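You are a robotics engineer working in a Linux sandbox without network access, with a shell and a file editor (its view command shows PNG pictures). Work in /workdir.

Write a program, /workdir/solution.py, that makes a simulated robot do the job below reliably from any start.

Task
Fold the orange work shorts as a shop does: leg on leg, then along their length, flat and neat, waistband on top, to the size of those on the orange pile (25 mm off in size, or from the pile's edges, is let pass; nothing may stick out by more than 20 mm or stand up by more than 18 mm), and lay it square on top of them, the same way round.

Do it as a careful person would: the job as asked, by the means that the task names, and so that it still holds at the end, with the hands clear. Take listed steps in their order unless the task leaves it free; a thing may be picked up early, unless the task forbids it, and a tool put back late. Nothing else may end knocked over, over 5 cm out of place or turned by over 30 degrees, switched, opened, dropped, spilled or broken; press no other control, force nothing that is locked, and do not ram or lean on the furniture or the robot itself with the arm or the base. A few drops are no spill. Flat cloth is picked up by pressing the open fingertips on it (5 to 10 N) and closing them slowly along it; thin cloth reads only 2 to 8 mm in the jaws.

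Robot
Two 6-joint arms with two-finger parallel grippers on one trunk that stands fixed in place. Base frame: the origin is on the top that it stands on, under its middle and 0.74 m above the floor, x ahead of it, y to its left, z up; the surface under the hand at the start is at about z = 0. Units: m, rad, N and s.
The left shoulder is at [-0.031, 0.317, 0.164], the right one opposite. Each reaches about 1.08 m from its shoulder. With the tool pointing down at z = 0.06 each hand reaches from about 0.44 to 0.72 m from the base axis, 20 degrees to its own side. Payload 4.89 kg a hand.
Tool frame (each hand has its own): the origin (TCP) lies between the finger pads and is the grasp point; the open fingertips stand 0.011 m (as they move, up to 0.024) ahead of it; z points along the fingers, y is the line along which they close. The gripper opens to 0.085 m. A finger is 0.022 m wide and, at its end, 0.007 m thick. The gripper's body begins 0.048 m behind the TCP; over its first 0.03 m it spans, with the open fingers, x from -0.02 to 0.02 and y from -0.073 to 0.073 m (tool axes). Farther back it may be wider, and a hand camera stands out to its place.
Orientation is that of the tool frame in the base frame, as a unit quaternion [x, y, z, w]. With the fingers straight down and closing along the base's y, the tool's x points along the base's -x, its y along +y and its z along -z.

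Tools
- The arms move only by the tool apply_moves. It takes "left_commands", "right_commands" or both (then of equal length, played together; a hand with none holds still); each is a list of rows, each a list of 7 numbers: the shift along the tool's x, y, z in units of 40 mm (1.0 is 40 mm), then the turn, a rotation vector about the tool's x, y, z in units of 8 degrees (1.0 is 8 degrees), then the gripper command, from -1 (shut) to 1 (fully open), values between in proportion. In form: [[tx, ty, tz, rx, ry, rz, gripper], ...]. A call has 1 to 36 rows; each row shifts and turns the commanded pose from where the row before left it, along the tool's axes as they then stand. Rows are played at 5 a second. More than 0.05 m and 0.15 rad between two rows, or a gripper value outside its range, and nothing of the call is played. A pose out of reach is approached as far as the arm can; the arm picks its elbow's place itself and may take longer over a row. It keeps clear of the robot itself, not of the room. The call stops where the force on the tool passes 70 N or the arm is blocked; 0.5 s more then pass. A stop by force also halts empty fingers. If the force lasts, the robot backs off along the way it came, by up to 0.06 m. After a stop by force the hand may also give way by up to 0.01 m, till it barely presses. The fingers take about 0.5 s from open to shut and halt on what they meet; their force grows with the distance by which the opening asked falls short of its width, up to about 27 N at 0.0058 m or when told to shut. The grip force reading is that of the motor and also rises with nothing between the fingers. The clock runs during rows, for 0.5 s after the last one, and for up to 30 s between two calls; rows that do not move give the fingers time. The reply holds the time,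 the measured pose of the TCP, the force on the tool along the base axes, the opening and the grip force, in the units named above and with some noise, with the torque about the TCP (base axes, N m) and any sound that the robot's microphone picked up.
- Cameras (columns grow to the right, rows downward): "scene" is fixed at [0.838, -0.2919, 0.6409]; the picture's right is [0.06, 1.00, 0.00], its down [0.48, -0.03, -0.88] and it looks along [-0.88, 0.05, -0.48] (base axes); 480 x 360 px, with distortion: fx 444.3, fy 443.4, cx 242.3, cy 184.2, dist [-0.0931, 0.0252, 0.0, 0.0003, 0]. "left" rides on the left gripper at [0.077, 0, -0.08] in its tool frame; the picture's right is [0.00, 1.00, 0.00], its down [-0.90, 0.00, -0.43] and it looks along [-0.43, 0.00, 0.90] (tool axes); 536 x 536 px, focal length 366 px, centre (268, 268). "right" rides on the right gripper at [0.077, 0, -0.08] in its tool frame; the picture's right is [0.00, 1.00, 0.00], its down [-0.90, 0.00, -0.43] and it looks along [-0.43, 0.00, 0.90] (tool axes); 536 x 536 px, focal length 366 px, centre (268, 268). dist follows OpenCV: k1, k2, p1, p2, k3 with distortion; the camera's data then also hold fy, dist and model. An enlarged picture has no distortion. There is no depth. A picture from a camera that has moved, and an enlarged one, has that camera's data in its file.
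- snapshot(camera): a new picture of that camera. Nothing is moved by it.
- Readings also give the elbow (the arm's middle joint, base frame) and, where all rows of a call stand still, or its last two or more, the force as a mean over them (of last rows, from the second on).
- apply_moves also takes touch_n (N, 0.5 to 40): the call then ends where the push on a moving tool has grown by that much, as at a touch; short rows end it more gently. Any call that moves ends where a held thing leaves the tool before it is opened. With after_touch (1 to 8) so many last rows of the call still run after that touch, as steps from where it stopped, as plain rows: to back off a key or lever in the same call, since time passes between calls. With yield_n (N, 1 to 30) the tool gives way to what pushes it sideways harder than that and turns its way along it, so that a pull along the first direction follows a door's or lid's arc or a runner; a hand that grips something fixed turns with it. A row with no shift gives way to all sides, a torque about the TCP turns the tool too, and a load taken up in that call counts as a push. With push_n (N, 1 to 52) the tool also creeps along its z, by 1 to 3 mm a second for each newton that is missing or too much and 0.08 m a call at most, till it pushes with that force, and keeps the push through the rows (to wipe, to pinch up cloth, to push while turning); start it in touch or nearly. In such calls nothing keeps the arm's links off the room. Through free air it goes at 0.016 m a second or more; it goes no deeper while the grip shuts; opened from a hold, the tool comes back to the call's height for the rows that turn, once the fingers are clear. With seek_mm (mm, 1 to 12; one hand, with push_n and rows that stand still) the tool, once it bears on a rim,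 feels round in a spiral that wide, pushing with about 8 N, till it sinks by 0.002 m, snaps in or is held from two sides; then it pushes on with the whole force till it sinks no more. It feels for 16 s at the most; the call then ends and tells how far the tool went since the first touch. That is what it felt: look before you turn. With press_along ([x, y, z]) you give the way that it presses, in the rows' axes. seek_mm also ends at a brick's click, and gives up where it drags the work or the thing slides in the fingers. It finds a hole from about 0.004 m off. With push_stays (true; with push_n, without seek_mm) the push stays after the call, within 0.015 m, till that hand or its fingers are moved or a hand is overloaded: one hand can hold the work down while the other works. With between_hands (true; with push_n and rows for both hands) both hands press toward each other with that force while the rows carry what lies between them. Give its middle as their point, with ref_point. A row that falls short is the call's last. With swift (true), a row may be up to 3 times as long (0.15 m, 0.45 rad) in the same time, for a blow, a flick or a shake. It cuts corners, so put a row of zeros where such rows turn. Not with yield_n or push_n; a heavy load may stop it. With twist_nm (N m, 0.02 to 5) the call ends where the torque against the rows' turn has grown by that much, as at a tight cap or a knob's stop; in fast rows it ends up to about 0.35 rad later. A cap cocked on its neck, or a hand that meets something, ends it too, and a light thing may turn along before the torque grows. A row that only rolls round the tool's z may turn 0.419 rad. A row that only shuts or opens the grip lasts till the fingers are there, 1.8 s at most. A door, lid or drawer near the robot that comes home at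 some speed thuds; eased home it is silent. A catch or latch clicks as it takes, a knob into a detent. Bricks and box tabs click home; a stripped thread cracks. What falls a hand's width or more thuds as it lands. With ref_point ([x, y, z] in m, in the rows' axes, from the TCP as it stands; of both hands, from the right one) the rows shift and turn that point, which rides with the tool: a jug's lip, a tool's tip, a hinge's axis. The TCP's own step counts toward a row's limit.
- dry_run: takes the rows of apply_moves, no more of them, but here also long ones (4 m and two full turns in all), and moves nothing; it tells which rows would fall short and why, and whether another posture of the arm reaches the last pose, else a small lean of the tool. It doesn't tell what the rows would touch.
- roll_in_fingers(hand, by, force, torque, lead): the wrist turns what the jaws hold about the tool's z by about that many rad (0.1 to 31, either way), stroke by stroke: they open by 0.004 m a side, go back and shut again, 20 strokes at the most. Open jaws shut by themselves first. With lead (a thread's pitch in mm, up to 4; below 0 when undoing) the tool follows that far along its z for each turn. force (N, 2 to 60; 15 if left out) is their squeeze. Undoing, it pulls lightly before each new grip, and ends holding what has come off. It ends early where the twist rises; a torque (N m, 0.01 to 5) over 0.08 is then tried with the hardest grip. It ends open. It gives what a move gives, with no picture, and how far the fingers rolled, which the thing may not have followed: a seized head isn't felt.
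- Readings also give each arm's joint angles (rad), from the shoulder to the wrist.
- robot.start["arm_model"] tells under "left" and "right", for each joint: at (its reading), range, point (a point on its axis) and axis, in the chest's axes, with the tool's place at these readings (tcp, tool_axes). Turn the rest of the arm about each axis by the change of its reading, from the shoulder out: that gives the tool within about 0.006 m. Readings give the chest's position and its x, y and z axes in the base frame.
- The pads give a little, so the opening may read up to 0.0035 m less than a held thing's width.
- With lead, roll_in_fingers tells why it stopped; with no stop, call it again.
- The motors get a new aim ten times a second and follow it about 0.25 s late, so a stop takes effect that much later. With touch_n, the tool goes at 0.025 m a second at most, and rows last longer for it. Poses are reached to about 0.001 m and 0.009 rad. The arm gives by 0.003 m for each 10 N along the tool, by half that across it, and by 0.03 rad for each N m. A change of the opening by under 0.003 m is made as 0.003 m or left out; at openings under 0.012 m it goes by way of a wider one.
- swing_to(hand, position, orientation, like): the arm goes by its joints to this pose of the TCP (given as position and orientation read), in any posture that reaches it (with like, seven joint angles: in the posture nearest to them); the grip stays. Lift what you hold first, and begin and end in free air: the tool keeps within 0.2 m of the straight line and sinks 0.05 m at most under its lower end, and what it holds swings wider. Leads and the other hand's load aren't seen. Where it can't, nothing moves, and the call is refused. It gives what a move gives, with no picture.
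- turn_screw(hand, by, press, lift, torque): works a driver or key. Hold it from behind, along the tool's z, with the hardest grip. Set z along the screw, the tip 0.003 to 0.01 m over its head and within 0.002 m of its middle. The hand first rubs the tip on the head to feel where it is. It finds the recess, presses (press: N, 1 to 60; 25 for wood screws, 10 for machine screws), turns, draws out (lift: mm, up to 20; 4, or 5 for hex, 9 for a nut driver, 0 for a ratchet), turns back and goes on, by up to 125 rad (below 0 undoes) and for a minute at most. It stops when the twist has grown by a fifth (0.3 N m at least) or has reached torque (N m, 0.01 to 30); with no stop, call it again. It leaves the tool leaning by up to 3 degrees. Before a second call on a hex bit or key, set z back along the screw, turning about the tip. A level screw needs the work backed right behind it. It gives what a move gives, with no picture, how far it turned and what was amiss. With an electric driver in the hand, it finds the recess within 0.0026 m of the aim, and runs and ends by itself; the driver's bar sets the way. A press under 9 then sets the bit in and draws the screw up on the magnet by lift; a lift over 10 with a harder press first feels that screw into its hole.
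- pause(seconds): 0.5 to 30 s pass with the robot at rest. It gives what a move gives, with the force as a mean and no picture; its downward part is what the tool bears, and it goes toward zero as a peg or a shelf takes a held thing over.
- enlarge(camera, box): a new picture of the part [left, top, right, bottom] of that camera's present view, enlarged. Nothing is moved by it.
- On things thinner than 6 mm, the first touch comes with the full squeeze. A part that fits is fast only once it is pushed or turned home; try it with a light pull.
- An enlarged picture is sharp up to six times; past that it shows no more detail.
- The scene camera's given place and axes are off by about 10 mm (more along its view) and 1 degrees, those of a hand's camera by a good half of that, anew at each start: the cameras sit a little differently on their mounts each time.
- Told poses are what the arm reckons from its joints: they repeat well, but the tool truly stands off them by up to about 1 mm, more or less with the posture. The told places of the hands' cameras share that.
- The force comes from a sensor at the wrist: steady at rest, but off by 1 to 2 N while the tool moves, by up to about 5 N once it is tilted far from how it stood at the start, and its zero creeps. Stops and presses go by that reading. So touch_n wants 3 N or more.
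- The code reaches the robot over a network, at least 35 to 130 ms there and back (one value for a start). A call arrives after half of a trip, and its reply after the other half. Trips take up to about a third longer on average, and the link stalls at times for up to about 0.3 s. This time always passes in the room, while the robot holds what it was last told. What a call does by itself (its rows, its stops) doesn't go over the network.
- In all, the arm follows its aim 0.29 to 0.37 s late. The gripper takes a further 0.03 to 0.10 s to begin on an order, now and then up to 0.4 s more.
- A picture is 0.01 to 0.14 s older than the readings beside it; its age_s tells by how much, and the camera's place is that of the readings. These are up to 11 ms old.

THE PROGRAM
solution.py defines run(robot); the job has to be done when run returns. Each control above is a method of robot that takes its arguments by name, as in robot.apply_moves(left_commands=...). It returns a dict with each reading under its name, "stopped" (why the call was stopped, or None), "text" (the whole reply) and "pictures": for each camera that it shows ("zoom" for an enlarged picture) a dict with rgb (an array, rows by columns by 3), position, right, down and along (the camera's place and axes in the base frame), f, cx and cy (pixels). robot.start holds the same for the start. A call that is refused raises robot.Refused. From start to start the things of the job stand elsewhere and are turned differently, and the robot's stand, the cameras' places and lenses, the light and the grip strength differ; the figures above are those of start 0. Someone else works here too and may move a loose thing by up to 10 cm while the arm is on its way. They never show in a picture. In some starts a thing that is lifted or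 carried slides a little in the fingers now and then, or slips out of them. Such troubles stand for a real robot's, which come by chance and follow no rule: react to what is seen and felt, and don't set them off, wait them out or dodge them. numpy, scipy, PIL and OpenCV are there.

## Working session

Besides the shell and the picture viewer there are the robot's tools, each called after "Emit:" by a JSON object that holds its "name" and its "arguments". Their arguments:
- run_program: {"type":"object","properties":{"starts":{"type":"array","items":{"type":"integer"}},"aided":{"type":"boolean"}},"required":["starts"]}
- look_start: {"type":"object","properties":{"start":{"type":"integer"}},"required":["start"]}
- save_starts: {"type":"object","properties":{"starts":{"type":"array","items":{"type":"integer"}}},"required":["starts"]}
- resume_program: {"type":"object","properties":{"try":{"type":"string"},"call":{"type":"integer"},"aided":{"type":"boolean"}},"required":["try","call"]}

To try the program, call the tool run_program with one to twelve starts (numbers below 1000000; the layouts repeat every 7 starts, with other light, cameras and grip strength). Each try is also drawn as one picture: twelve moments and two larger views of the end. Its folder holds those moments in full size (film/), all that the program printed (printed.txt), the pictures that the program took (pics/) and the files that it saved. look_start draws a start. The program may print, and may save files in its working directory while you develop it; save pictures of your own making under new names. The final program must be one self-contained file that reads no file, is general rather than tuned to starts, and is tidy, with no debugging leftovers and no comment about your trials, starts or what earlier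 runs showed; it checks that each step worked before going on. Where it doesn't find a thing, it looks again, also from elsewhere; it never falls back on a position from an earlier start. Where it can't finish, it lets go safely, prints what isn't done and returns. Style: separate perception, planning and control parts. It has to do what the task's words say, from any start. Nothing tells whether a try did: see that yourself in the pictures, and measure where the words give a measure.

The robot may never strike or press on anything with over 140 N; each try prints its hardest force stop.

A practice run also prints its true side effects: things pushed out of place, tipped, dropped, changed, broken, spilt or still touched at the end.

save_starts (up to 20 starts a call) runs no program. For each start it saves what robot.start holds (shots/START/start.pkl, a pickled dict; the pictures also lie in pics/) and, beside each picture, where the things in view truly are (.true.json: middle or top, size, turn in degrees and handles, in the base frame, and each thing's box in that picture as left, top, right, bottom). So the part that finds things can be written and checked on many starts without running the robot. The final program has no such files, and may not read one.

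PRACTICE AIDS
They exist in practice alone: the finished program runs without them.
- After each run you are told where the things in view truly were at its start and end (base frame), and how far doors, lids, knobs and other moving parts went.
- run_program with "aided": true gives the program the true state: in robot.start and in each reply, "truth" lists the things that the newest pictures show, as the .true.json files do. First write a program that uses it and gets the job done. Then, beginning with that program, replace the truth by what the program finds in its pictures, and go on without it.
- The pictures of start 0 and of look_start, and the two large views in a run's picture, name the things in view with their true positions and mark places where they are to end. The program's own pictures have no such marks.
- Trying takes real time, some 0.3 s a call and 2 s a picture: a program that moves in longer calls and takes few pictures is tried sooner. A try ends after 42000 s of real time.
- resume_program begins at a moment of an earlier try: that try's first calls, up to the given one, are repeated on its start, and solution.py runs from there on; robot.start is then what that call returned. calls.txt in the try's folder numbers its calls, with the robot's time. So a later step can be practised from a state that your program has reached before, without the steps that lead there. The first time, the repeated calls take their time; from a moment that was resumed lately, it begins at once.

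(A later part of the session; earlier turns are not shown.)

```bash
cd /workdir && sed -n 330,780p solution.py
```

```text
        return None
    crotch = patch.crotch(frame)
    if crotch is None:
        return frame if match > 0.7 else None
    return frame if match > 0.5 and crotch > CROTCH - 0.03 else None


def lying_flat(patch):
    """The frame of shorts that lie with the waistband toward the robot, and by how much they miss their outline."""
    frame, _ = patch.fit(BODY_SHAPE, range(-30, 31, 5))
    crotch = patch.crotch(frame)
    if crotch is None or np.linalg.norm(frame.origin - (0.1, 0)) > 0.05 or abs(frame.angle) > 10:
        return frame, np.inf
    lacks = [half_width(v) - patch.span(frame, v=v) * (-1, 1) for v in (0.025, 0.15, 0.22, 0.28, 0.34)]
    return frame, max(np.max(lacks), CROTCH - crotch)


def along_centre_fold(patch, rough):
    """The frame of shorts that lie leg on leg: u = 0 on the centre fold and v = 0 on the waist edge."""
    vs = np.linspace(0.03, 0.23, 8)
    slope, offset = np.polyfit(vs, [patch.span(rough, v=v)[0] for v in vs], 1)
    frame = Frame(rough.at((offset, 0)), bearing(rough.v + slope * rough.u))
    waist = np.mean([patch.span(frame, u=u)[0] for u in (0.03, 0.07, 0.11, 0.14)])
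    return Frame(frame.at((0, waist)), frame.angle)


def legs_aligned(patch, frame):
    """Whether the outline is that of one half of the shorts."""
    excess = [patch.span(frame, v=v)[1] - half_width(v) for v in (0.15, 0.22, 0.28, 0.34)]
    least, most = patch.bounds(frame)
    return min(excess) > -0.025 and max(excess) < 0.035 and least[0] > -0.025 and abs(most[1] - SEAM[-1, 1]) < 0.04


def folded_to_size(patch, frame):
    """Whether the outline is that of the shorts on the pile."""
    least, most = patch.bounds(frame)
    return np.all(np.abs(most - least - FOLDED_SIZE - (0.004, 0)) < (0.022, 0.018)) and least.min() > -0.018


def lies_square(patch, pile):
    """Whether the cloth keeps to the pile's edges and to its size."""
    least, most = patch.bounds(pile)
    return max(*-least, *(most - FOLDED_SIZE)) < 0.02 and max(most - least - FOLDED_SIZE) < 0.024


def mottling(view):
    """The fine pattern in a picture, evened out in contrast."""
    grey = np.log(view.rgb[..., :2].sum(2, dtype=np.float32) + 10)
    fine = cv2.GaussianBlur(grey, (0, 0), 0.7) - cv2.GaussianBlur(grey, (0, 0), 4)
    return fine / np.sqrt(cv2.GaussianBlur(fine ** 2, (0, 0), 3) + 1e-6)


def with_neighbours(scores):
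    """Adds to each cell's score for each level the best way to it from all four sides; steps in height cost."""
    total = np.zeros_like(scores)
    for turn in range(4):
        way = np.zeros_like(np.rot90(scores, turn)[0])
        for line, summed in zip(np.rot90(scores, turn), np.rot90(total, turn)):
            way -= way.max(1, keepdims=True)
            way = line + np.maximum(np.maximum(way, ndimage.maximum_filter1d(way, 3) - 0.15), -4)
            summed += way
    return total


def relief(views, grid, levels):
    """The height of the cloth in each cell: the level at which the views agree best about its mottling, else 0."""
    images = [np.float32(view.clear()[..., None] * np.dstack([mottling(view), orange(view.rgb), ~orange(view.rgb)]))
              for view in views]
    scores = []
    for z in levels:
        layers = [grid.sample(view, image, z) for view, image in zip(views, images)]
        pattern, cloth, bare = np.moveaxis(sum(layers), -1, 0)
        power = sum(layer[..., 0] ** 2 for layer in layers)
        shared, whole = (cv2.GaussianBlur(part, (0, 0), 0.003 / grid.step)
                         for part in (pattern ** 2 - power, np.maximum(cloth + bare - 1, 1) * power))
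        scores.append(shared / (whole + 0.01) * (cloth > 1.9) * (bare < 0.5))
    scores = np.dstack(scores)
    best = with_neighbours(scores).argmax(2)
    sure = np.take_along_axis(scores, best[..., None], 2)[..., 0] > 0.15
    return ndimage.median_filter(levels[best] * sure, 5)


def raised_share(views, frame):
    """How much of the waistband's middle stands high off the bench, as it does where one ply is turned over."""
    grid = Grid(frame.origin[0], frame.origin[0] + 0.14, frame.origin[1] - 0.13, frame.origin[1] + 0.13, 0.0015)
    return float(np.mean(relief(views, grid, np.arange(-0.003, 0.065, 0.0015)) > 0.03))


def bumps(views, xy):
    """The highest spots (x, y, z) of the shorts on the pile at `xy`, a fingertip's width apart and highest first."""
    grid = Grid(xy[0] - 0.18, xy[0] + 0.18, xy[1] - 0.2, xy[1] + 0.2, 0.0015)
    heights = relief(views, grid, PILE_HEIGHT + np.arange(-0.005, 0.06, 0.0015))
    spots = []
    for _ in range(12):
        top = np.unravel_index(heights.argmax(), heights.shape)
        spots.append((grid.x[top], grid.y[top], heights[top]))
        heights[np.hypot(grid.x - grid.x[top], grid.y - grid.y[top]) < 0.03] = 0
    return np.array(spots)


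def best_pile(views):
    """The frame of the piece that looks most like the pile, and how well it matches."""
    pieces = [patch for patch in patches(views, PILE_HEIGHT - 0.006, RIGHT_WING) if patch.area > 0.04]
    fits = [patch.fit(FOLDED_SHAPE, range(140, 221, 5)) for patch in pieces]
    return max(fits, key=lambda fit: fit[1], default=(None, 0.0))


# ---------------------------------------------------------------------------------------------------------------------
# Planning
# ---------------------------------------------------------------------------------------------------------------------

ARM_BASE = {hand: np.array([0.06, 0.42 * SIDE[hand]]) for hand in HANDS}
FOLDING_PLACE = Frame((0.235, 0.265), -90)
LANE_X = 0.345
EDGE_BITE = 0.026
ALL_PLIES = dict(z=0.001, thickness=0.0066)
CROSS_FOLD = 0.251
WAIST_CREEP = np.array([0.008, 0.014])
HEM_TO_HEM = 0.7

# For a hanging length: x, y (toward the hand's own side), z and lean of the hand as it hangs, touches down and ends.
TRAILS = {0.3: [(0.35, 0.03, 0.46, 0), (0.36, 0.06, 0.35, 0), (0.41, 0.37, 0.14, 0)],
          0.52: [(0.33, 0.03, 0.68, 25), (0.35, 0.075, 0.56, 15), (0.41, 0.56, 0.2, 0)],
          HEM_TO_HEM: [(0.32, 0, 0.73, 35), (0.33, 0.14, 0.665, 25), (0.4, 0.72, 0.236, 0)]}

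Grip = namedtuple('Grip', 'xy yaw gap z lean thickness', defaults=(0.0, (0, 0), 0.0))


def pose(xy=None, z=None, yaw=None, lean=None, gap=None):
    """A waypoint of the fingertips, [x, y, z, yaw, lean x, lean y, gap]; what is left out stays as it was.

    The fingers point down and the camera looks toward `yaw`; `lean` swings the fingers toward +x and +y.
    """
    parts = zip((xy, z, yaw, lean, gap), (2, 1, 1, 2, 1))
    return np.concatenate([np.full(n, np.nan) if part is None else np.ravel(part)[:n] for part, n in parts])


def abreast(x, y, z, half, **rest):
    """A waypoint for each hand, `half` to either side of (x, y)."""
    return {hand: pose((x, y + SIDE[hand] * half), z, **rest) for hand in HANDS}


def chain(*steps):
    return {hand: [step[hand] for step in steps] for hand in steps[0]}


def inward_yaw(hand):
    return -90 * SIDE[hand]


def roomy(hand, xy, lean=(0, 0)):
    """The lean, changed as far as needed to keep the wrist off the bench's far wall and off the arm's own base."""
    lean = np.array(lean, float)
    if xy[0] > 0.5:
        lean[0] = max(lean[0], min(22, (xy[0] - 0.5) * 450))
    wrist = np.array(xy) - 0.27 * np.sin(np.radians(lean)) - ARM_BASE[hand]
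    return lean - unit(wrist) * np.degrees(max(0, 0.285 - np.linalg.norm(wrist)) / 0.27)


def edge_grip(edge, inward, yaw, bite, **rest):
    """One finger beside the cloth's edge and the other `bite` inside it, so that all plies are taken."""
    gap = bite + 0.016
    return Grip(edge + (bite - gap / 2) * inward, yaw + wrap(bearing(inward) + 90 - yaw, 180), gap, **rest)


def tip_grip(hand, tip, inward):
    yaw = inward_yaw(hand) + wrap(bearing(inward) - inward_yaw(hand), 180)
    return Grip(tip + 0.022 * inward, yaw, 0.055)


def hand_for(xy):
    return 'right' if xy[1] < 0.2 else 'left'


def heap_grip(patch, turn):
    """The hand and the grip that take tangled shorts: in their midst, and in two turns of three at a loose end."""
    tips = [far_tip(patch, heading(angle)) for angle in range(-120, 121, 30)]
    tips = [(tip, inward) for tip, inward in tips if 0.26 < tip[0] < 0.51 and abs(tip[1]) < 0.33]
    if tips and turn % 3:
        tip, inward = max(tips, key=lambda end: np.linalg.norm(end[0] - patch.points.mean(0)))
        return hand_for(tip), tip_grip(hand_for(tip), tip, inward)
    aim = np.array([0.33, 0]) + 0.12 * heading(-90 + 137 * turn) * (turn > 0)
    depth = -patch.outside(patch.points)
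    inner = patch.points[depth >= min(0.033, depth.max())]
    spot = inner[np.argmin(np.linalg.norm(inner - aim, axis=1))]
    return hand_for(spot), Grip(spot, inward_yaw(hand_for(spot)), OPEN, 0.003 if patch.area < 0.07 else 0.0)


def above(hand, grip):
    return pose(grip.xy, grip.z + 0.062, grip.yaw, roomy(hand, grip.xy, grip.lean), grip.gap)


def closing(grip):
    """Down onto the cloth and slowly shut; a slight to and fro frees the plies from the bench."""
    down = [pose(z=grip.z + height) for height in (0.03, 0.01, 0, 0)]
    shut = [pose(grip.xy + 0.0015 * sway * heading(grip.yaw), gap=grip.gap * share)
            for share, sway in ((0.75, 1), (0.5, -1), (0.25, 1), (0, -1))]
    return down + shut + [pose(grip.xy)]


def opening(held, z, away, gap):
    """From the waypoint `held`: open at height `z`, draw the fingers out by `away` and back off along them."""
    xy, back = held[:2], -np.tan(np.radians(held[4:6]))
    return [pose(z=z + 0.004), pose(z=z, gap=gap / 2), pose(gap=gap), pose(), pose(xy + away / 2, z + 0.002),
            *(pose(xy + away + back * (rise - 0.01), z + rise) for rise in (0.01, 0.035, 0.06))]


def trail_paths(holder, xy, length):
    """One hand hangs up shorts of about this length and trails them to its side, their far end between the arms.

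    The other hand makes room and then comes back to look at that end.
    """
    side, watcher = SIDE[holder], OTHER[holder]
    course = resample(np.reshape(list(TRAILS.values()), (3, -1)), list(TRAILS), [length]).reshape(3, 4)
    lift = pose(0.4 * np.array(xy) + (0.2, 0.06 * side), 0.28 + 0.3 * max(0, xy[1] * side - 0.2), lean=(0, 0))
    trail = [pose((x, y * side), z, inward_yaw(holder), (0, -lean * side)) for x, y, z, lean in course]
    return {holder: [lift, *trail], watcher: [aside(watcher), pose(), pose(), pose((0.36, 0), 0.35)]}


def aside(hand):
    return pose((0.36, 0.35 * SIDE[hand]), 0.41, inward_yaw(hand), (0, 0), OPEN)


def hanging_length(hand_place, tip):
    """The length of cloth from a hand that trails it to its far end on the bench."""
    return np.linalg.norm(hand_place[:2] - tip) + 0.5 * hand_place[2]


def draw_in(holder, held, taken):
    """Both hands bring a trail that they hold by its ends, at `held` and `taken`, in over the bench."""
    y = 0.4 * SIDE[holder]
    return {holder: pose((0.42, y), 0.17),
            OTHER[holder]: pose((0.38, np.clip(taken[1] + 0.8 * (y - held[1]), -0.2, 0.2)), 0.14, lean=(0, 0))}


def dropping(z):
    return [pose(z=z + 0.025, gap=OPEN), pose(z=z + 0.045), pose(z=z + 0.075)]


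def hem_lift(holder):
    """From a trail whose far end the other hand has taken, to both hands level above the far side of the bench."""
    side = SIDE[holder]
    return {holder: [pose((0.4, 0.55 * side), 0.43), pose((0.49, 0.27 * side), 0.52, inward_yaw(holder))],
            OTHER[holder]: [pose((0.4, 0.02 * side), 0.28), pose((0.49, -0.27 * side), 0.52, 90 * side, (0, 0))]}


def hem_lay(half):
    """Lays shorts that hang by their hems with the waistband at the far side."""
    return chain(abreast(0.53, 0, 0.476, half), abreast(0.52, 0, 0.406, half), abreast(0.21, 0, 0.236, half),
                 abreast(0.17, 0, 0.176, 0.2))


def waist_grips(patch, frame):
    """An edge grip on each end of the waistband."""
    ends = np.clip(patch.span(frame, v=0.025), -0.185, 0.185)
    grips = {}
    for hand in HANDS:
        side = SIDE[hand] * np.sign(frame.u[1])
        yaw = 0 if frame.v[0] < 0 else -180 * SIDE[hand]
        grips[hand] = edge_grip(frame.at((ends[int(side > 0)], 0.027)), -side * frame.u, yaw, 0.022)
    return grips


def waist_lift(grips):
    """Hangs the shorts by the waistband, its ends bent toward the side that will lie below."""
    half = np.linalg.norm(grips['left'].xy - grips['right'].xy) / 2 - 0.015
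    return {hand: [pose(grip.xy - (0, 0.015 * SIDE[hand]), 0.1), pose((0.45, SIDE[hand] * half), 0.53, 0, (0, 0))]
            for hand, grip in grips.items()}


def waist_lay(half):
    """Draws the hanging shorts toward the robot while lowering them; at last the hands roll the band over.

    The band is let sag while the hands turn, or it would wind round the fingers.
    """
    course = [(0.545, 0.5, 0, 0, 0), (0.55, 0.44, 0, 0, 0), (0.33, 0.245, 0.009, 0, 0), (0.29, 0.2, 0.018, 40, 2),
              (0.155, 0.04, 0.018, 180, 10), (0.135, 0.016, 0, 180, 10)]
    return {hand: [pose((x, side * (half - ease) - 0.005), z, -side * turn, (0, side * lean))
                   for x, z, ease, turn, lean in course] for hand, side in SIDE.items()}


def leg_fold(patch, frame):
    """Grips on the right side seam, and the arcs that carry it onto the left one."""
    grips, arcs = {}, {}
    for hand, v, yaw, lean, last_lean in (('right', 0.1, 180, -5, 28), ('left', 0.38, 0, 5, -30)):
        least, most = patch.span(frame, v=v)
        grips[hand] = edge_grip(frame.at((least, v)), frame.u, yaw, EDGE_BITE, z=-0.001, lean=(lean, 0))
        start, goal = frame.at((least + EDGE_BITE, v)), frame.at((most - EDGE_BITE + 0.006, v))
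        height = 0.425 * np.linalg.norm(goal - start)
        arcs[hand] = [pose(start + (goal - start) * (1 - np.cos(t)) / 2, 0.011 + height * np.sin(t),
                           lean=(lean, last_lean * t / np.pi)) for t in np.linspace(0, np.pi, 9)[1:]]
    return grips, arcs


def cross_fold_grips(patch, frame):
    """Grips at both ends of the line on which the legs are to fold under.

    The line slants a little, which swings the hems out to the width of the shorts on the pile.
    """
    slope = np.clip((FOLDED_SIZE[0] - patch.bounds(frame)[1][0]) / 0.4, 0, 0.06)
    hip = patch.span(frame, v=CROSS_FOLD)[1]
    return {hand: Grip(frame.at((u, CROSS_FOLD + slope * (u - hip / 2))), bearing(frame.u), 0.06, **ALL_PLIES)
            for hand, u in (('right', 0.028), ('left', hip - 0.025))}


def packet_grips(patch, frame):
    """Edge grips at both ends of the cross fold."""
    hip = patch.span(frame, v=patch.bounds(frame)[1][1] - 0.04)[1]
    return {hand: edge_grip(frame.at((u, patch.span(frame, u=u)[1])), -frame.v, 0, 0.043, **ALL_PLIES)
            for hand, u in (('left', 0.028), ('right', hip - 0.036))}


def hang_and_lay(grips, source, target, level, drag):
    """Two moves for shorts held on the cross fold: up and round, then down, from the frame `source` to `target`.

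    The hands lead as they sink, so the legs come to lie below and the waistband on top.
    """
    inner, outer = sorted(grips, key=lambda hand: source.own(grips[hand].xy)[0])
    start, line = (grips[inner].xy + grips[outer].xy) / 2, grips[outer].xy - grips[inner].xy
    half = np.linalg.norm(line) / 2 + 0.001
    first, turn = bearing(line), wrap(target.angle - source.angle)

    def bar(xy, z, share=1.0):
        angle = first + share * turn
        ends = {inner: -heading(angle), outer: heading(angle)}
        return {hand: pose(xy + half * end, z, angle, roomy(hand, xy + half * end, -13 * share * target.v - 3 * end))
                for hand, end in ends.items()}

    u, v = source.own(start) - WAIST_CREEP
    length = FOLDED_SIZE[1] + 0.008
    hang = target.at((u, v - length - drag + 0.03))
    up = chain({hand: pose(z=0.15) for hand in HANDS}, bar(start, 0.32, 0),
               bar(np.minimum((start + hang) / 2, (0.4, np.inf)), 0.34, 0.5), bar(hang, level + length + 0.03))
    down = chain(bar(target.at((u, v - length - drag)), level + length - 0.02),
                 bar(target.at((u, v - length / 2)), level + length / 2 + 0.015),
                 bar(target.at((u, v)), level + 0.02))
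    return up, down


def square_on(pile, packet, frame):
    """Where the frame of the folded shorts is to come, for them to lie in the middle of the pile."""
    return Frame(pile.at(PILE_MIDDLE - np.mean(packet.bounds(frame), axis=0)), pile.angle)


def pat(hand, xy, z, yaw, lean=(0, 0), gap=0.02, slowing=(0.012,)):
    return [pose(xy, z + 0.045, yaw, roomy(hand, xy, lean), gap), *(pose(z=z + rise) for rise in slowing), pose(z=z),
            pose(), pose(z=z + 0.045)]


def pats(hand, corners, z):
    """Presses the cloth flat along the line through these corners, with both fingertips on that line."""
    line = outline(corners)
    count = int(np.ceil(len(line) / 5.4))
    path = []
    for i in ((np.arange(count) + 0.5) * (len(line) - 1) / count).astype(int):
        along = bearing(line[min(i + 2, len(line) - 1)] - line[max(i - 1, 0)])
        path += pat(hand, line[i], z, inward_yaw(hand) / 2 + wrap(along + 90 - inward_yaw(hand) / 2, 180))
    return path


def band_end(u):
    return [(u, -0.002), (u, 0.044)]


def flat_pats(patch, frame):
    """Presses out the pleats that the fingers left in both ends of the waistband."""
    ends = dict(zip(('right', 'left'), patch.span(frame, v=0.025)))
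    return {hand: pats(hand, frame.at(band_end(u - 0.009 * SIDE[hand])), 0) for hand, u in ends.items()}


def leg_fold_pats(patch, frame):
    """Presses the centre fold, leaning away from the robot's post at the waistband, and then the side seam."""
    beside_post = [row for v in (0.018, 0.04) for row in pat('right', frame.at((0.007, v)), -0.001, 0, (-28, 0), 0.001)]
    seam = [(patch.span(frame, v=v)[1] - 0.012, v) for v in (0.01, 0.04, 0.09, 0.15)]
    return ({'right': beside_post + pats('right', frame.at([(0.009, 0.08), (0.009, CROSS_FOLD - 0.03)]), 0)},
            {'left': pats('left', frame.at([(seam[0][0], -0.002), *seam[1:]]), 0.001)})


def bump_pats(spots):
    """Presses these spots on the pile, one after the other from left to right."""
    in_turn = spots[np.argsort(-spots[:, 1]), :2]
    return {'right': [row for xy in in_turn
                      for row in pat('right', xy, PILE_HEIGHT + 0.001, 0, gap=0.014, slowing=(0.021, 0.009))]}


def parking_place(packet):
    """Where the pile is to stand for the laying: beside the folded shorts and in reach of both hands."""
    return folded_about(np.array([LANE_X + 0.015, min(-0.14, packet.points[:, 1].min() - 0.2)]), 180)


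def next_leg(pile, goal):
    """Where the next push is to leave the pile, or None at the goal. It passes the right arm's base in a lane."""
    (x, y), (goal_x, goal_y) = middle(pile), middle(goal)
    if abs(y - goal_y) < 0.03:
        return None if abs(x - goal_x) < 0.025 or min(x, goal_x) > LANE_X - 0.02 else goal
    if x < LANE_X - 0.03:
        return folded_about(np.array([LANE_X + 0.01, y + (LANE_X - x) * slant(pile)]), 180)
    lane_x = max(goal_x, LANE_X - 0.01)
    return folded_about(np.array([lane_x, goal_y + (lane_x - goal_x) * slant(goal)]), 180)


def slant(pile):
    """The drift along y for each metre along x while the pile is pushed from its own angle to square, or back."""
    return np.tan(np.radians(wrap(pile.angle - 180) / 2))


def push_paths(pile, goal):
    """The open fingers of the right hand go down beside the pile, push it to `goal` and rise: three paths."""
    shift = pile.own(middle(goal)) - FOLDED_SIZE / 2
    axis = np.argmax(np.abs(shift))
    way = np.eye(2)[axis] * np.sign(shift[axis])
    contact = FOLDED_SIZE / 2 - way * (FOLDED_SIZE / 2 + 0.016)

    def at(share, back, z):
        frame = folded_about(middle(pile) + share * (middle(goal) - middle(pile)),
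                             pile.angle + share * wrap(goal.angle - pile.angle))
        xy = frame.at(contact - back * way)
        lean = (8 if axis == 0 else 4) * (frame.at(way) - frame.origin)
        return pose(xy, z, wrap(frame.angle - 180) - 90 * (axis == 0), roomy('right', xy, lean), OPEN)

    return ([at(0, 0.02, z) for z in (0.2, 0.07, 0.03, 0.007)], [at(share, 0, 0.007) for share in np.linspace(0, 1, 6)],
            [pose(), pose(), at(1, 0.012, 0.01), at(1, 0.02, 0.04), at(1, 0.02, 0.1), pose(z=0.2)])


def clearing_grip(pieces, pile):
    """A grip of the left hand on shorts that lie untidily on or beside the pile."""
    points = np.concatenate([piece.points[piece.outside(piece.points) < -0.02] for piece in pieces])
    off_pile = np.max(np.abs(pile.own(points) - FOLDED_SIZE / 2) - FOLDED_SIZE / 2, axis=1) > 0.05
    points = points[off_pile & (points[:, 1] > -0.2) & (points[:, 0] > 0.15) & (points[:, 0] < 0.5)]
    if len(points):
        return Grip(points[np.argmin(np.linalg.norm(points - (0.36, 0.1), axis=1))], 0, OPEN, 0.002)
    return Grip(middle(pile), 0, OPEN, PILE_HEIGHT + 0.003)


CLEARING_PATH = [pose(z=0.3), pose((0.32, 0), 0.73, -90, (0, -35)), pose((0.33, 0.14), 0.665, lean=(0, -25)),
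                 pose((0.37, 0.27), 0.5, lean=(0, 0)), pose(z=0.1)]


# ---------------------------------------------------------------------------------------------------------------------
# Control
# ---------------------------------------------------------------------------------------------------------------------

ARM_GIVE = 0.0003


def tool_axes(yaw, lean):
    upright = Rotation.from_euler('z', yaw, degrees=True).as_matrix() @ np.diag([-1.0, 1.0, -1.0])
    return Rotation.from_rotvec([lean[1], -lean[0], 0], degrees=True).as_matrix() @ upright


def tip_offset(axes, gap):
```

```bash
cd /workdir && sed -n 780,1251p solution.py
```

```text
def tip_offset(axes, gap):
    """From the TCP to the middle between the fingertips, at the height of their lowest edge."""
    return tip_length(gap) * axes[:, 2] - [0, 0, 0.011 * abs(axes[2, 0]) + gap / 2 * abs(axes[2, 1])]


class Arms:
    """Turns waypoints into rows of apply_moves and keeps the latest readings."""

    def __init__(self, robot):
        self.robot, self.reading = robot, robot.start
        self.aim = {}
        for hand in HANDS:
            self.take_aim(hand, self.gap(hand))

    def force(self, hand):
        return np.array(self.reading[hand + '_force'], float)

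    def position(self, hand):
        """Where the TCP would stand if the arm did not give under its load; the next rows go on from there."""
        force = self.force(hand)
        return self.reading[hand + '_position'] - ARM_GIVE * force * (np.linalg.norm(force) > 5)

    def axes(self, hand):
        return Rotation.from_quat(self.reading[hand + '_orientation']).as_matrix()

    def gap(self, hand):
        return float(self.reading[hand + '_finger_gap'])

    def take_aim(self, hand, gap):
        """Makes the measured pose the last waypoint; the joints tell how far round the wrist is."""
        axes, joints = self.axes(hand), self.reading[hand + '_joint angles']
        lean = unit(axes[:2, 2]) * np.degrees(np.arccos(np.clip(-axes[2, 2], -1, 1)))
        yaw = bearing(-(tool_axes(0, lean) @ np.diag([-1.0, 1.0, -1.0])).T @ axes[:, 0])
        by_joints = SIDE[hand] * np.degrees(joints[-1] - joints[0])
        tip = self.position(hand) + tip_offset(axes, gap)
        self.aim[hand] = pose(tip, tip[2], by_joints + wrap(yaw - by_joints), lean, gap)

    def fill(self, hand, waypoints):
        filled = [self.aim[hand]]
        for waypoint in np.atleast_2d(waypoints):
            filled.append(np.where(np.isnan(waypoint), filled[-1], waypoint))
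        return np.array(filled)

    def move(self, paths, speed, then=None, **options):
        """The hands pass their waypoints together, easing in and out of `speed`; the rows `then` follow."""
        paths = {hand: self.fill(hand, path) for hand, path in paths.items()}
        stride = speed / 5
        steps = np.diff(list(paths.values()), axis=1)
        rows_needed = np.maximum(np.linalg.norm(steps[..., :3], axis=2) / stride,
                                 np.linalg.norm(steps[..., 3:6], axis=2) / min(200 * stride, 22))
        marks = np.r_[0, np.cumsum(np.maximum(rows_needed.max(0), 1e-3))]
        pace = np.r_[0.5, np.ones(max(0, int(np.ceil(marks[-1])) - 1)), 0.5]
        moments = np.cumsum(pace) * marks[-1] / pace.sum()
        then = then or {}
        still = [pose()] * max(map(len, then.values()), default=0)
        return self.play({hand: [*resample(path, marks, moments), *then.get(hand, still)]
                          for hand, path in paths.items()}, **options)

    def play(self, paths, **options):
        """One row for each waypoint, more where a step is too long. Returns why the hands stopped short, or None."""
        paths = {hand: self.fill(hand, path) for hand, path in paths.items()}
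        steps = np.diff(list(paths.values()), axis=1)
        sizes = np.maximum(np.linalg.norm(steps[..., :3], axis=2) / 0.13, np.linalg.norm(steps[..., 3:6], axis=2) / 23)
        marks = np.r_[0, np.cumsum(np.floor(sizes.max(0)) + 1)]
        paths = {hand: resample(path, marks, np.arange(1, marks[-1] + 1)) for hand, path in paths.items()}
        for first in range(0, int(marks[-1]), 36):
            trouble = self.send({hand: path[first:first + 36] for hand, path in paths.items()}, options)
            if trouble:
                return trouble
        return None

    def send(self, paths, options):
        rows = {hand + '_commands': self.rows(hand, path) for hand, path in paths.items()}
        every = np.concatenate(list(rows.values()))
        if np.linalg.norm(every[:, :3], axis=1).max() > 1.24 or np.linalg.norm(every[:, 3:6], axis=1).max() > 1.07:
            options = dict(options, swift=True)
        try:
            self.reading = self.robot.apply_moves(**rows, **options)
        except self.robot.Refused as refusal:
            return f'a move was refused ({refusal})'
        trouble = self.reading['stopped']
        for hand, path in paths.items():
            self.aim[hand] = goal = path[-1]
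            tip = self.position(hand) + tip_offset(self.axes(hand), goal[6])
            if self.reading['stopped'] or np.linalg.norm(tip - goal[:3]) > 0.012:
                self.take_aim(hand, goal[6])
                trouble = trouble or f'the {hand} hand fell short'
        return trouble

    def rows(self, hand, waypoints):
        place, axes = self.position(hand), self.axes(hand)
        rows = []
        for waypoint in waypoints:
            goal = tool_axes(waypoint[3], waypoint[4:6])
            tcp = waypoint[:3] - tip_offset(goal, waypoint[6])
            turn = Rotation.from_matrix(axes.T @ goal).as_rotvec(degrees=True)
            grip = np.clip(2 * waypoint[6] / OPEN - 1, -1, 1)
            rows.append([*(axes.T @ (tcp - place) / 0.04).tolist(), *(turn / 8).tolist(), float(grip)])
            place, axes = tcp, goal
        return rows


class Hands(Arms):
    """Handles cloth, and raises a Mishap where a move is cut short or a hand loses its hold."""

    def holds(self, hand):
        return self.aim[hand][6] == 0 and self.gap(hand) > 0.0008

    def check_holds(self):
        for hand in HANDS:
            if self.aim[hand][6] == 0 and not self.holds(hand):
                raise Mishap(f'the cloth left the {hand} hand')

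    def go(self, paths, speed, then=None):
        trouble = self.move(paths, speed, then)
        if trouble:
            raise Mishap(trouble)

    def carry(self, paths, speed, then=None):
        self.go(paths, speed, then)
        self.check_holds()

    def pinch(self, grips, via=None):
        """Takes the cloth; a hand that gets too little of it tries again, wider open and pressing harder."""
        via = via or {}
        for _ in range(3):
            trouble = self.move({hand: [*via.get(hand, []), above(hand, grip)] for hand, grip in grips.items()}, 0.5,
                                then={hand: closing(grip) for hand, grip in grips.items()})
            if any(np.linalg.norm(self.aim[hand][:3] - (*grip.xy, grip.z)) > 0.012 for hand, grip in grips.items()):
                raise Mishap(trouble)
            grips = {hand: grip._replace(gap=min(grip.gap + 0.012, OPEN), z=grip.z - 0.002,
                                         thickness=0.9 * grip.thickness)
                     for hand, grip in grips.items() if not self.holds(hand) or self.gap(hand) < grip.thickness}
            if not grips:
                return
            via = {}
        raise Mishap('the fingers got no hold of the cloth')

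    def stretch(self, most, force):
        """Draws the hands apart until the cloth is taut, and returns half the distance between them."""
        def line():
            return self.aim['left'][:3] - self.aim['right'][:3]

        step = unit(line()) * max(most - np.linalg.norm(line()), 0.002) / 2
        goals = {hand: self.aim[hand][:3] + SIDE[hand] * step for hand in HANDS}
        self.move({hand: pose(goal, goal[2]) for hand, goal in goals.items()}, 0.12, touch_n=force)
        self.check_holds()
        return np.linalg.norm(line()) / 2

    def slacken(self):
        """Eases a hard pull between the hands, or the cloth would spring aside when they let go."""
        pull = (self.force('right')[1] - self.force('left')[1]) / 2
        if pull > 8:
            ease = 1.3 * ARM_GIVE * (pull - 3)
            self.play({hand: [pose(self.aim[hand][:2] - (0, SIDE[hand] * ease)), pose()] for hand in HANDS})

    def shake(self):
        self.play({hand: [pose(self.aim[hand][:2] - (back, 0)) for back in [0.04, 0.04, 0, 0] * 2 + [0]]
                   for hand in HANDS})
        self.check_holds()

    def press(self, paths):
        """Plays these pats; a hand that has none waits aside."""
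        for hand in set(HANDS) - set(paths):
            self.go({hand: [pose(z=max(self.aim[hand][2], 0.2)), aside(hand)]}, 0.6)
        if self.move({hand: [path[0] + pose((0, 0), 0.06, 0, (0, 0), 0), path[0]] for hand, path in paths.items()}, 0.5,
                     then={hand: [*path, pose(z=path[-1][2] + 0.1)] for hand, path in paths.items()}):
            self.go({hand: pose(z=0.2) for hand in paths}, 0.3)

    def let_go(self, z, away, gap):
        self.play({hand: opening(self.aim[hand], z, np.array(away[hand]), gap) for hand in HANDS})

    def withdraw(self, hand):
        """Opens a hand and takes it aside. If it reaches across, it first draws straight back, lest the wrists hook."""
        x, y, z = self.aim[hand][:3]
        self.play({hand: [pose(gap=max(0.05, self.aim[hand][6])), pose()]})
        self.move({hand: [pose(z=max(z, 0.2)), pose((x, SIDE[hand] * max(0, y * SIDE[hand]))), aside(hand)]}, 0.5)

    def put_down(self):
        """Lowers what is still held onto the middle of the bench, lets go and takes the hands clear."""
        in_turn = sorted(HANDS, key=lambda hand: self.aim[hand][1] * SIDE[hand])
        raised = {hand: self.aim[hand][:2] for hand in in_turn if self.holds(hand) and self.aim[hand][2] > 0.13}
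        if len(raised) == 1:
            self.withdraw(OTHER[next(iter(raised))])
        if raised:
            load = np.mean(list(raised.values()), axis=0)
            shift = np.clip(load, (0.33, -0.12), (0.38, 0.12)) - load
            self.move({hand: pose(xy + shift, 0.13, lean=roomy(hand, xy + shift)) for hand, xy in raised.items()}, 0.3)
            self.play({hand: dropping(0.13) for hand in raised})
        for hand in in_turn:
            self.withdraw(hand)


class Eyes:
    """Brings the hand cameras to their vantage points and takes pictures."""

    def __init__(self, robot, arms):
        self.robot, self.arms = robot, arms
        self.errors = {hand: np.zeros(6) for hand in HANDS}

    def look(self, *hands):
        pictures = {hand: self.robot.snapshot(camera=hand)['pictures'][hand] for hand in hands}
        return [View(picture, hand, self.arms.gap(hand)).corrected(self.errors[hand])
                for hand, picture in pictures.items()]

    def look_from(self, paths):
        self.arms.move(paths, 0.6, then={hand: [pose()] for hand in paths})
        return self.look(*paths)

    def overview(self, x=0.35, y=0.0, z=0.45, via=None):
        """Two views of the place (x, y), from its left and from its right."""
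        return self.look_from({hand: [*(via or {}).get(hand, []),
                                      pose((x, y + 0.15 * SIDE[hand]), z, inward_yaw(hand), (0, 0), OPEN)]
                               for hand in HANDS})

    def scan(self, xy):
        """Four close views of the place `xy`, from which heights can be told."""
        views = []
        for offset in 0.06 * np.array([(-1, -1), (-1, 1), (1, 1), (1, -1)]):
            views += self.look_from({'right': pose(xy + offset + (0, 0.035), 0.29, 90, -160 * offset - (0, 12), OPEN)})
        return views

    def survey(self):
        """Views of the whole bench, which also tell how the cameras sit on their mounts."""
        self.errors = {hand: np.zeros(6) for hand in HANDS}
        self.arms.move({hand: pose(z=0.41, lean=(0, 0), gap=OPEN) for hand in HANDS}, 0.45)
        views = self.look_from({'left': pose((0.35, 0.2), 0.29, 40), 'right': pose((0.25, -0.62), 0.47, -90)})
        views += self.look_from({'left': pose((0.33, 0.22), 0.24, -20), 'right': pose((0.36, -0.3), 0.26, 0)})
        views += self.look_from({hand: pose((0.33, 0.22 * SIDE[hand]), 0.49, inward_yaw(hand)) for hand in HANDS})
        self.errors = mount_errors(views)
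        return [view.corrected(self.errors[view.hand]) for view in views]


# ---------------------------------------------------------------------------------------------------------------------
# The job
# ---------------------------------------------------------------------------------------------------------------------

PATIENCE = 900


class Job:
    """The steps in their order. Each one looks at its result and raises a Mishap if it is not good."""

    def __init__(self, robot):
        self.hands = Hands(robot)
        self.eyes = Eyes(robot, self.hands)
        self.deadline = robot.start['time'] + PATIENCE
        self.untanglings = 0
        self.home = None
        self.pile = None
        self.stacked = False

    def do(self):
        views = self.eyes.survey()
        while not self.stacked:
            try:
                self.stack(*self.fold_across(*self.fold_legs(*self.flatten(views))))
            except Mishap as mishap:
                print('Taking the job up again:', mishap)
                self.hands.put_down()
                if self.home:
                    self.clear_pile()
                    self.return_pile()
                views = self.eyes.overview()
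        self.return_pile()

    def find_shorts(self, views, z):
        pieces = patches(views, z) or patches(self.eyes.survey(), z)
        if not pieces:
            raise Stuck('the shorts are nowhere on the bench')
        return pieces[0]

    def flatten(self, views):
        """Works on the shorts until they lie flat, with the waistband toward the robot."""
        lays = 0
        while True:
            slack = 0.003 * max(0, self.untanglings - 1)
            shorts = self.find_shorts(views, 0.004)
            frame, fault = lying_flat(shorts)
            if fault < 0.024 + slack and raised_share(views, frame) < 0.1 + 10 * slack:
                return shorts, frame
            if self.hands.reading['time'] > self.deadline:
                raise Stuck('the shorts could not be laid flat in time')
            waist = free_waist(shorts, slack)
            if waist and lays < 2:
                views, lays = self.spread(shorts, waist), lays + 1
            else:
                views, lays = self.untangle(self.find_shorts(views, 0.015)), 0

    def untangle(self, shorts):
        """Goes from far end to far end until each hand has a hem corner, and lays the waistband open."""
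        holder, grip = heap_grip(shorts, self.untanglings)
        self.untanglings += 1
        self.hands.go({OTHER[holder]: aside(OTHER[holder])}, 0.6)
        self.hands.pinch({holder: grip}, {holder: [pose(grip.xy, 0.28, grip.yaw, roomy(holder, grip.xy))]})
        grip, length = self.trail(holder, 0.52)
        for hop in range(4):
            if hop and length > HEM_TO_HEM - 0.02:
                break
            holder = self.hand_over(holder, grip)
            grip, length = self.trail(holder, HEM_TO_HEM)
        self.hands.pinch({OTHER[holder]: grip})
        self.hands.carry(hem_lift(holder), 0.45)
        half = self.hands.stretch(0.63, 3) - 0.005
        self.hands.go(hem_lay(half), 0.3, then={hand: dropping(0.175) for hand in HANDS})
        return self.eyes.overview()

    def trail(self, holder, length):
        """Returns the other hand's grip on the far end of the trailed shorts, and their length up to it."""
        watcher, side = OTHER[holder], SIDE[holder]
        for _ in range(3):
            self.hands.carry(trail_paths(holder, self.hands.aim[holder][:2], length), 0.45, then={holder: [pose()]})
            pieces = patches(self.eyes.look(watcher), 0.004)
            if not pieces:
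                length -= 0.25
                continue
            tip, inward = far_tip(pieces[0], np.array([0, -side]))
            length = hanging_length(self.hands.aim[holder], tip)
            if tip[1] * side < 0.25 and np.linalg.norm(tip - ARM_BASE[holder]) > 0.325:
                return tip_grip(watcher, tip, inward), length
        raise Mishap('the end of the trailed shorts is out of reach')

    def hand_over(self, holder, grip):
        """Passes the shorts to the other hand. A long trail is first drawn in by both, lest it slide off the bench."""
        taker, held = OTHER[holder], self.hands.aim[holder]
        if abs(held[1]) > 0.46:
            self.hands.pinch({taker: grip})
            self.hands.carry(draw_in(holder, held, grip.xy), 0.45)
            self.hands.play({holder: dropping(0.17)})
        else:
            self.hands.play({holder: [*dropping(held[2]), pose((0.43, 0.46 * SIDE[holder]), 0.34)]})
            self.hands.pinch({taker: grip})
        return taker

    def spread(self, shorts, waist):
        """Hangs the shorts by the waistband and lays them flat."""
        grips = waist_grips(shorts, waist)
        self.hands.pinch(grips)
        self.hands.carry(waist_lift(grips), 0.4)
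        half = self.hands.stretch(0.37, 4) - 0.004
        self.hands.shake()
        self.hands.carry(waist_lay(half), 0.3)
        self.hands.slacken()
        self.hands.let_go(0.005, {hand: (-0.01, 0.012 * SIDE[hand]) for hand in HANDS}, 0.04)
        return self.eyes.overview(0.32, via=chain(abreast(0.2, 0, 0.25, 0.17)))

    def fold_legs(self, shorts, flat):
        self.hands.press(flat_pats(shorts, flat))
        grips, arcs = leg_fold(shorts, flat)
        self.hands.pinch(grips, {'right': [pose((0.22, -0.22), 0.2, 150, (0, 0))],
                                 'left': [pose((0.42, 0.08), 0.3, -20, (0, 0))]})
        self.hands.carry(arcs, 0.25)
        self.hands.let_go(0.008, {'left': 0.035 * flat.u, 'right': 0.012 * flat.u}, 0.04)
        via = {'right': [pose((0.22, 0.08), 0.3)], 'left': [pose((0.44, 0.33), 0.3)]}
        for paths in leg_fold_pats(*self.check_legs(flat, via)):
            self.hands.press(paths)
        return self.check_legs(flat, {hand: [pose(z=0.35)] for hand in HANDS})

    def check_legs(self, flat, via):
        shorts = self.find_shorts(self.eyes.overview(0.35, 0.13, via=via), 0.008)
        frame = along_centre_fold(shorts, flat)
        if not legs_aligned(shorts, frame):
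            raise Mishap('the legs do not lie on each other')
        return shorts, frame

    def fold_across(self, shorts, frame):
        grips = cross_fold_grips(shorts, frame)
        self.hands.pinch(grips, {hand: [pose(z=0.3, yaw=90)] for hand in HANDS})
        self.lay(grips, frame, FOLDING_PLACE, level=0, drag=0.05)
        views = self.eyes.overview(0.38, 0.17, via={'right': [pose((0.28, -0.05), 0.3)],
                                                    'left': [pose((0.48, 0.2), 0.33)]})
        packet = self.find_shorts(views, 0.012)
        frame = along_centre_fold(packet, FOLDING_PLACE)
        if not folded_to_size(packet, frame):
            raise Mishap('the folded shorts are not of the size of those on the pile')
        return packet, frame

    def lay(self, grips, source, target, level, drag):
        up, down = hang_and_lay(grips, source, target, level, drag)
        self.hands.carry(up, 0.3, then={'left': [pose()]})
        if min(self.hands.gap(hand) for hand in HANDS) < 0.0045:
            raise Mishap('a ply slid out of the fingers')
        self.hands.carry(down, 0.25)
        self.hands.let_go(level + 0.01, {hand: 0.025 * target.v for hand in HANDS}, 0.05)

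    def stack(self, packet, frame):
        """Fetches the pile, lays the folded shorts on it and presses them flat."""
        self.hands.go({'left': pose((0.36, 0.36), 0.42)}, 0.6)
        self.home = self.find_pile((0.2, -0.67), via=[pose((0.38, -0.2), 0.4, -60)])
        self.slide_pile(parking_place(packet))
        grips, target = packet_grips(packet, frame), square_on(self.pile, packet, frame)
        self.hands.pinch(grips, {'left': [pose((0.28, 0.2), 0.3, 0)], 'right': [pose((0.47, -0.05), 0.3, 0)]})
        self.lay(grips, frame, target, level=PILE_HEIGHT, drag=0)
        self.smooth()
        self.stacked = True

    def smooth(self):
        """Measures how the shorts lie on the pile, and presses their highest spots until they are flat."""
        self.hands.go({'left': [pose(z=0.3), aside('left')], 'right': [pose(z=0.3), pose()]}, 0.5)
        for good_enough in (0.011, 0.011, 0.011, 0.0125, 0.0125, 0.014, 0.0155, 0.017):
            views = self.eyes.scan(middle(self.pile))
            if not lies_square(self.find_shorts(views, PILE_HEIGHT + 0.012), self.pile):
                raise Mishap('the shorts do not lie square on the pile')
            spots = bumps(views, middle(self.pile))
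            rise = spots[:, 2] - PILE_HEIGHT - FOLDED_THICKNESS
            if rise[0] < good_enough:
                return
            self.hands.press(bump_pats(spots[rise > 0.01]))
        raise Mishap('the shorts do not lie flat on the pile')

    def find_pile(self, near, via=()):
        """Looks for the pile from above `near`, then from above what it saw, then along the right wing."""
        places = [near, None, (0.3, -0.8), (0.4, -0.5), (0.38, -0.2)]
        pile = None
        for place in places:
            x, y = place if place is not None else middle(pile) if pile else near
            xy = (np.clip(x, 0.25, 0.42), y + 0.05)
            views = self.eyes.look_from({'right': [*via, pose(xy, 0.45, -90, roomy('right', xy), OPEN)]})
            pile, match = best_pile(views)
            if match > (0.3 if self.stacked else 0.65):
                self.pile = pile
                return pile
            via = ()
        raise Stuck('the pile is nowhere to be seen')

    def slide_pile(self, goal):
        """Pushes the pile leg by leg, looking after each push where it went."""
        for _ in range(8):
            leg = next_leg(self.pile, goal)
            if leg is None:
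                return
            down, push, up = push_paths(self.pile, leg)
            if not self.hands.move({'right': down[:2]}, 0.5, then={'right': down[2:] + [pose()]}):
                self.hands.move({'right': push}, 0.2, then={'right': up})
            if self.hands.aim['right'][2] < 0.15:
                self.hands.move({'right': pose(z=0.2)}, 0.3)
            self.find_pile(middle(leg))
        raise Stuck('the pile does not go where it is pushed')

    def clear_pile(self):
        """Takes shorts that were badly laid or dropped away from the pile, to the left side of the bench."""
        for _ in range(3):
            pieces = patches(self.eyes.overview(0.36, -0.02, 0.5), 0.015)
            try:
                self.hands.go({'right': pose((0.36, -0.45), 0.42)}, 0.6)
                self.hands.pinch({'left': clearing_grip(pieces, self.pile)})
                self.hands.carry({'left': CLEARING_PATH}, 0.4)
                return
            except Mishap as mishap:
                print('Clearing the pile again:', mishap)
            finally:
                self.hands.put_down()
        raise Stuck('the shorts could not be taken off the pile')

    def return_pile(self):
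        self.hands.move({'left': pose((0.36, 0.42), 0.35)}, 0.6)
        if not self.stacked:
            self.find_pile(middle(self.pile))
        self.slide_pile(self.home)
        self.home = None


def run(robot):
    job = Job(robot)
    try:
        job.do()
        print('The shorts lie folded on the pile.')
    except Stuck as reason:
        job.hands.put_down()
        left = ['the shorts are not folded on the pile'] * (not job.stacked)
        left += ['the pile is not back in its place'] * bool(job.home)
        print(f'Not done: {" and ".join(left)}, because {reason}.')
```

```bash
cd /workdir && for d in runs/02[1-4]_*; do t=$(tail -1 $d/calls.txt | cut -c1-60); echo "== $d | $t"; grep -aE '^(Taking|Not done|The shorts|Clearing)' $d/printed.txt | cut -c1-150; done 2>&1 | head -170; ls dev | head -100
```

```text
== runs/021_start132 | 116 252.9 s snapshot
The shorts lie folded on the pile.
== runs/021_start133 | 229 502.5 s snapshot
Taking the job up again: the shorts do not lie flat on the pile
Not done: the shorts are not folded on the pile, because the shorts could not be laid flat in time.
== runs/021_start134 | 135 303.6 s snapshot
The shorts lie folded on the pile.
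== runs/021_start135 | 289 336.3 s snapshot
Taking the job up again: the right hand fell short
Taking the job up again: the right hand fell short
Taking the job up again: the right hand fell short
Taking the job up again: the right hand fell short
Taking the job up again: the right hand fell short
Taking the job up again: the right hand fell short
Taking the job up again: the right hand fell short
Taking the job up again: the right hand fell short
Taking the job up again: the right hand fell short
Taking the job up again: the right hand fell short
Taking the job up again: the right hand fell short
Taking the job up again: the right hand fell short
Taking the job up again: the right hand fell short
Taking the job up again: the right hand fell short
Taking the job up again: the right hand fell short
Taking the job up again: the right hand fell short
Taking the job up again: the right hand fell short
Taking the job up again: the right hand fell short
Taking the job up again: the right hand fell short
Taking the job up again: the right hand fell short
Taking the job up again: the right hand fell short
Taking the job up again: the right hand fell short
Taking the job up again: the right hand fell short
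Taking the job up again: the right hand fell short
Taking the job up again: the right hand fell short
Taking the job up again: the right hand fell short
Taking the job up again: the right hand fell short
Taking the job up again: the right hand fell short
Taking the job up again: the right hand fell short
Taking the job up again: the right hand fell short
Taking the job up again: the right hand fell short
Taking the job up again: the right hand fell short
Taking the job up again: the right hand fell short
Taking the job up again: the right hand fell short
Taking the job up again: the right hand fell short
Not done: the shorts are not folded on the pile, because the shorts could not be laid flat in time.
== runs/021_start136 | 123 277.3 s snapshot
The shorts lie folded on the pile.
== runs/021_start137 | 128 286.6 s snapshot
Not done: the shorts are not folded on the pile, because the shorts could not be laid flat in time.
== runs/021_start138 | 245 301.5 s snapshot
Taking the job up again: the right hand fell short
Taking the job up again: the right hand fell short
Taking the job up again: the right hand fell short
Taking the job up again: the right hand fell short
Taking the job up again: the right hand fell short
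Taking the job up again: the right hand fell short
Taking the job up again: the right hand fell short
Taking the job up again: the right hand fell short
Taking the job up again: the right hand fell short
Taking the job up again: the right hand fell short
Taking the job up again: the right hand fell short
Taking the job up again: the right hand fell short
Taking the job up again: the right hand fell short
Taking the job up again: the right hand fell short
Taking the job up again: the right hand fell short
Taking the job up again: the right hand fell short
Taking the job up again: the right hand fell short
Taking the job up again: the right hand fell short
Taking the job up again: the right hand fell short
Taking the job up again: the right hand fell short
Taking the job up again: the right hand fell short
Taking the job up again: stopped in row 1 (left hand): the arm was blocked (forearm on the other arm); the commanded pose is now the measured one
Taking the job up again: stopped in row 1 (left hand): the arm was blocked (forearm on the other arm); the commanded pose is now the measured one
Taking the job up again: stopped in row 2 (right hand): the arm was blocked; the commanded pose is now the measured one
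Taking the job up again: the end of the trailed shorts is out of reach
Taking the job up again: the end of the trailed shorts is out of reach
Taking the job up again: the end of the trailed shorts is out of reach
Not done: the shorts are not folded on the pile, because the shorts could not be laid flat in time.
== runs/021_start139 | 114 234.7 s snapshot
The shorts lie folded on the pile.
== runs/021_start140 | 250 302.8 s snapshot
Taking the job up again: the right hand fell short
Taking the job up again: the right hand fell short
Taking the job up again: the right hand fell short
Taking the job up again: the right hand fell short
Taking the job up again: the right hand fell short
Taking the job up again: the right hand fell short
Taking the job up again: the right hand fell short
Taking the job up again: the right hand fell short
Taking the job up again: the right hand fell short
Taking the job up again: the right hand fell short
Taking the job up again: the right hand fell short
Taking the job up again: the right hand fell short
Taking the job up again: the right hand fell short
Taking the job up again: the right hand fell short
Taking the job up again: the right hand fell short
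Taking the job up again: stopped in row 1 (left hand): the arm was blocked (arm near the other arm); the commanded pose is now the measured one
Taking the job up again: stopped in row 1 (left hand): the arm was blocked (arm near the other arm); the commanded pose is now the measured one
Taking the job up again: stopped in row 1 (left hand): the arm was blocked (arm near the other arm); the commanded pose is now the measured one
Taking the job up again: stopped in row 1 (left hand): the arm was blocked (arm near the other arm); the commanded pose is now the measured one
Taking the job up again: stopped in row 1 (left hand): the arm was blocked (arm near the other arm); the commanded pose is now the measured one
Taking the job up again: stopped in row 1 (left hand): the arm was blocked (arm near the other arm); the commanded pose is now the measured one
Taking the job up again: stopped in row 1 (left hand): the arm was blocked (arm near the other arm); the commanded pose is now the measured one
Taking the job up again: stopped in row 1 (left hand): the arm was blocked (arm near the other arm); the commanded pose is now the measured one
Taking the job up again: stopped in row 1 (left hand): the arm was blocked (arm near the other arm); the commanded pose is now the measured one
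Taking the job up again: stopped in row 1 (left hand): the arm was blocked (arm near the other arm); the commanded pose is now the measured one
Taking the job up again: the end of the trailed shorts is out of reach
Taking the job up again: the end of the trailed shorts is out of reach
Taking the job up again: the end of the trailed shorts is out of reach
Not done: the shorts are not folded on the pile, because the shorts could not be laid flat in time.
== runs/021_start141 | 125 248.1 s snapshot
The shorts lie folded on the pile.
== runs/021_start142 | 150 322.2 s snapshot
Taking the job up again: stopped in row 8 (right hand): the held thing left the tool; the commanded pose is now the measured one
Taking the job up again: the left hand fell short
Not done: the shorts are not folded on the pile, because the shorts could not be laid flat in time.
== runs/021_start143 | 136 305.7 s snapshot
Taking the job up again: stopped in row 5 (right hand): the held thing left the tool; the commanded pose is now the measured one
Not done: the shorts are not folded on the pile, because the shorts could not be laid flat in time.
== runs/022_start144 | 144 308.9 s snapshot
Taking the job up again: the cloth left the left hand
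Taking the job up again: stopped in row 4 (right hand): the held thing left the tool; the commanded pose is now the measured one
Not done: the shorts are not folded on the pile, because the injected test is over.
== runs/022_start145 | 183 409.5 s snapshot
Taking the job up again: the cloth left the left hand
Not done: the shorts are not folded on the pile, because the shorts could not be laid flat in time.
== runs/022_start146 | 133 284.0 s snapshot
Taking the job up again: the cloth left the left hand
Not done: the shorts are not folded on the pile, because the injected test is over.
== runs/022_start147 | 153 357.8 s snapshot
Not done: the shorts are not folded on the pile, because the shorts could not be laid flat in time.
== runs/022_start148 | 165 351.8 s snapshot
Taking the job up again: the shorts do not lie square on the pile
Not done: the shorts are not folded on the pile, because the shorts could not be laid flat in time.
== runs/022_start149 | 164 348.4 s snapshot
The shorts lie folded on the pile.
== runs/022_start150 | 104 217.9 s snapshot
The shorts lie folded on the pile.
== runs/022_start151 | 128 271.6 s snapshot
The shorts lie folded on the pile.
== runs/022_start152 | 263 570.6 s snapshot
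The shorts lie folded on the pile.
== runs/022_start153 | 147 340.6 s snapshot
Taking the job up again: stopped in row 9 (left hand): the held thing left the tool; the commanded pose is now the measured one
Not done: the shorts are not folded on the pile, because the shorts could not be laid flat in time.
== runs/022_start154 | 136 292.9 s snapshot
The shorts lie folded on the pile.
== runs/023_start156 | 36 66.6 s snapshot
Not done: the shorts are not folded on the pile, because the left hand fell short.
== runs/023_start157 | 58 106.5 s snapshot
Not done: the shorts are not folded on the pile, because the test is over.
== runs/023_start158 | 58 103.3 s snapshot
Not done: the shorts are not folded on the pile, because the test is over.
== runs/023_start159 | 30 55.3 s snapshot
Not done: the shorts are not folded on the pile, because the cloth left the left hand.
== runs/023_start160 | 27 46.7 s snapshot
Not done: the shorts are not folded on the pile, because no waist.
== runs/023_start161 | 58 107.4 s snapshot
Not done: the shorts are not folded on the pile, because the test is over.
== runs/023_start162 | 27 46.6 s snapshot
Not done: the shorts are not folded on the pile, because no waist.
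== runs/023_start163 | 58 106.2 s snapshot
Not done: the shorts are not folded on the pile, because the test is over.
== runs/023_start164 | 49 98.2 s snapshot
Not done: the shorts are not folded on the pile, because the cloth left the left hand.
== runs/023_start165 | 59 111.5 s snapshot
Not done: the shorts are not folded on the pile, because the test is over.
== runs/023_start166 | 27 46.1 s snapshot
Not done: the shorts are not folded on the pile, because no waist.
== runs/023_start167 | 58 111.8 s snapshot
Not done: the shorts are not folded on the pile, because the test is over.
build.sh
bw.py
cal.py
dbg.py
e1.py
e10.py
e2.py
e3.py
e4.py
e5.py
e6.py
e7.py
e8.py
e9.py
ev.sh
fake.py
fake2.py
gap.py
gap2.py
head.py
hook.py
hook2.py
job.py
kin.py
lib.py
m
main.py
move.py
near.py
old
ov.py
ovg.py
p1.py
p2.py
pilev.py
raw.py
reg.py
rel.py
relf.py
scene.py
see.py
shape.py
sheet.py
show.py
size.py
sq.py
st.py
st2.py
stagea.py
sub.py
t10.py
t11.py
t12.py
t8.py
t9.py
tail.py
ten.py
tips.py
tp2.py
una.py
unb.py
v17.py
v18.py
v19.py
v20.py
v21.py
v22.py
v23.py
v24.py
viz.py
ww.py
```

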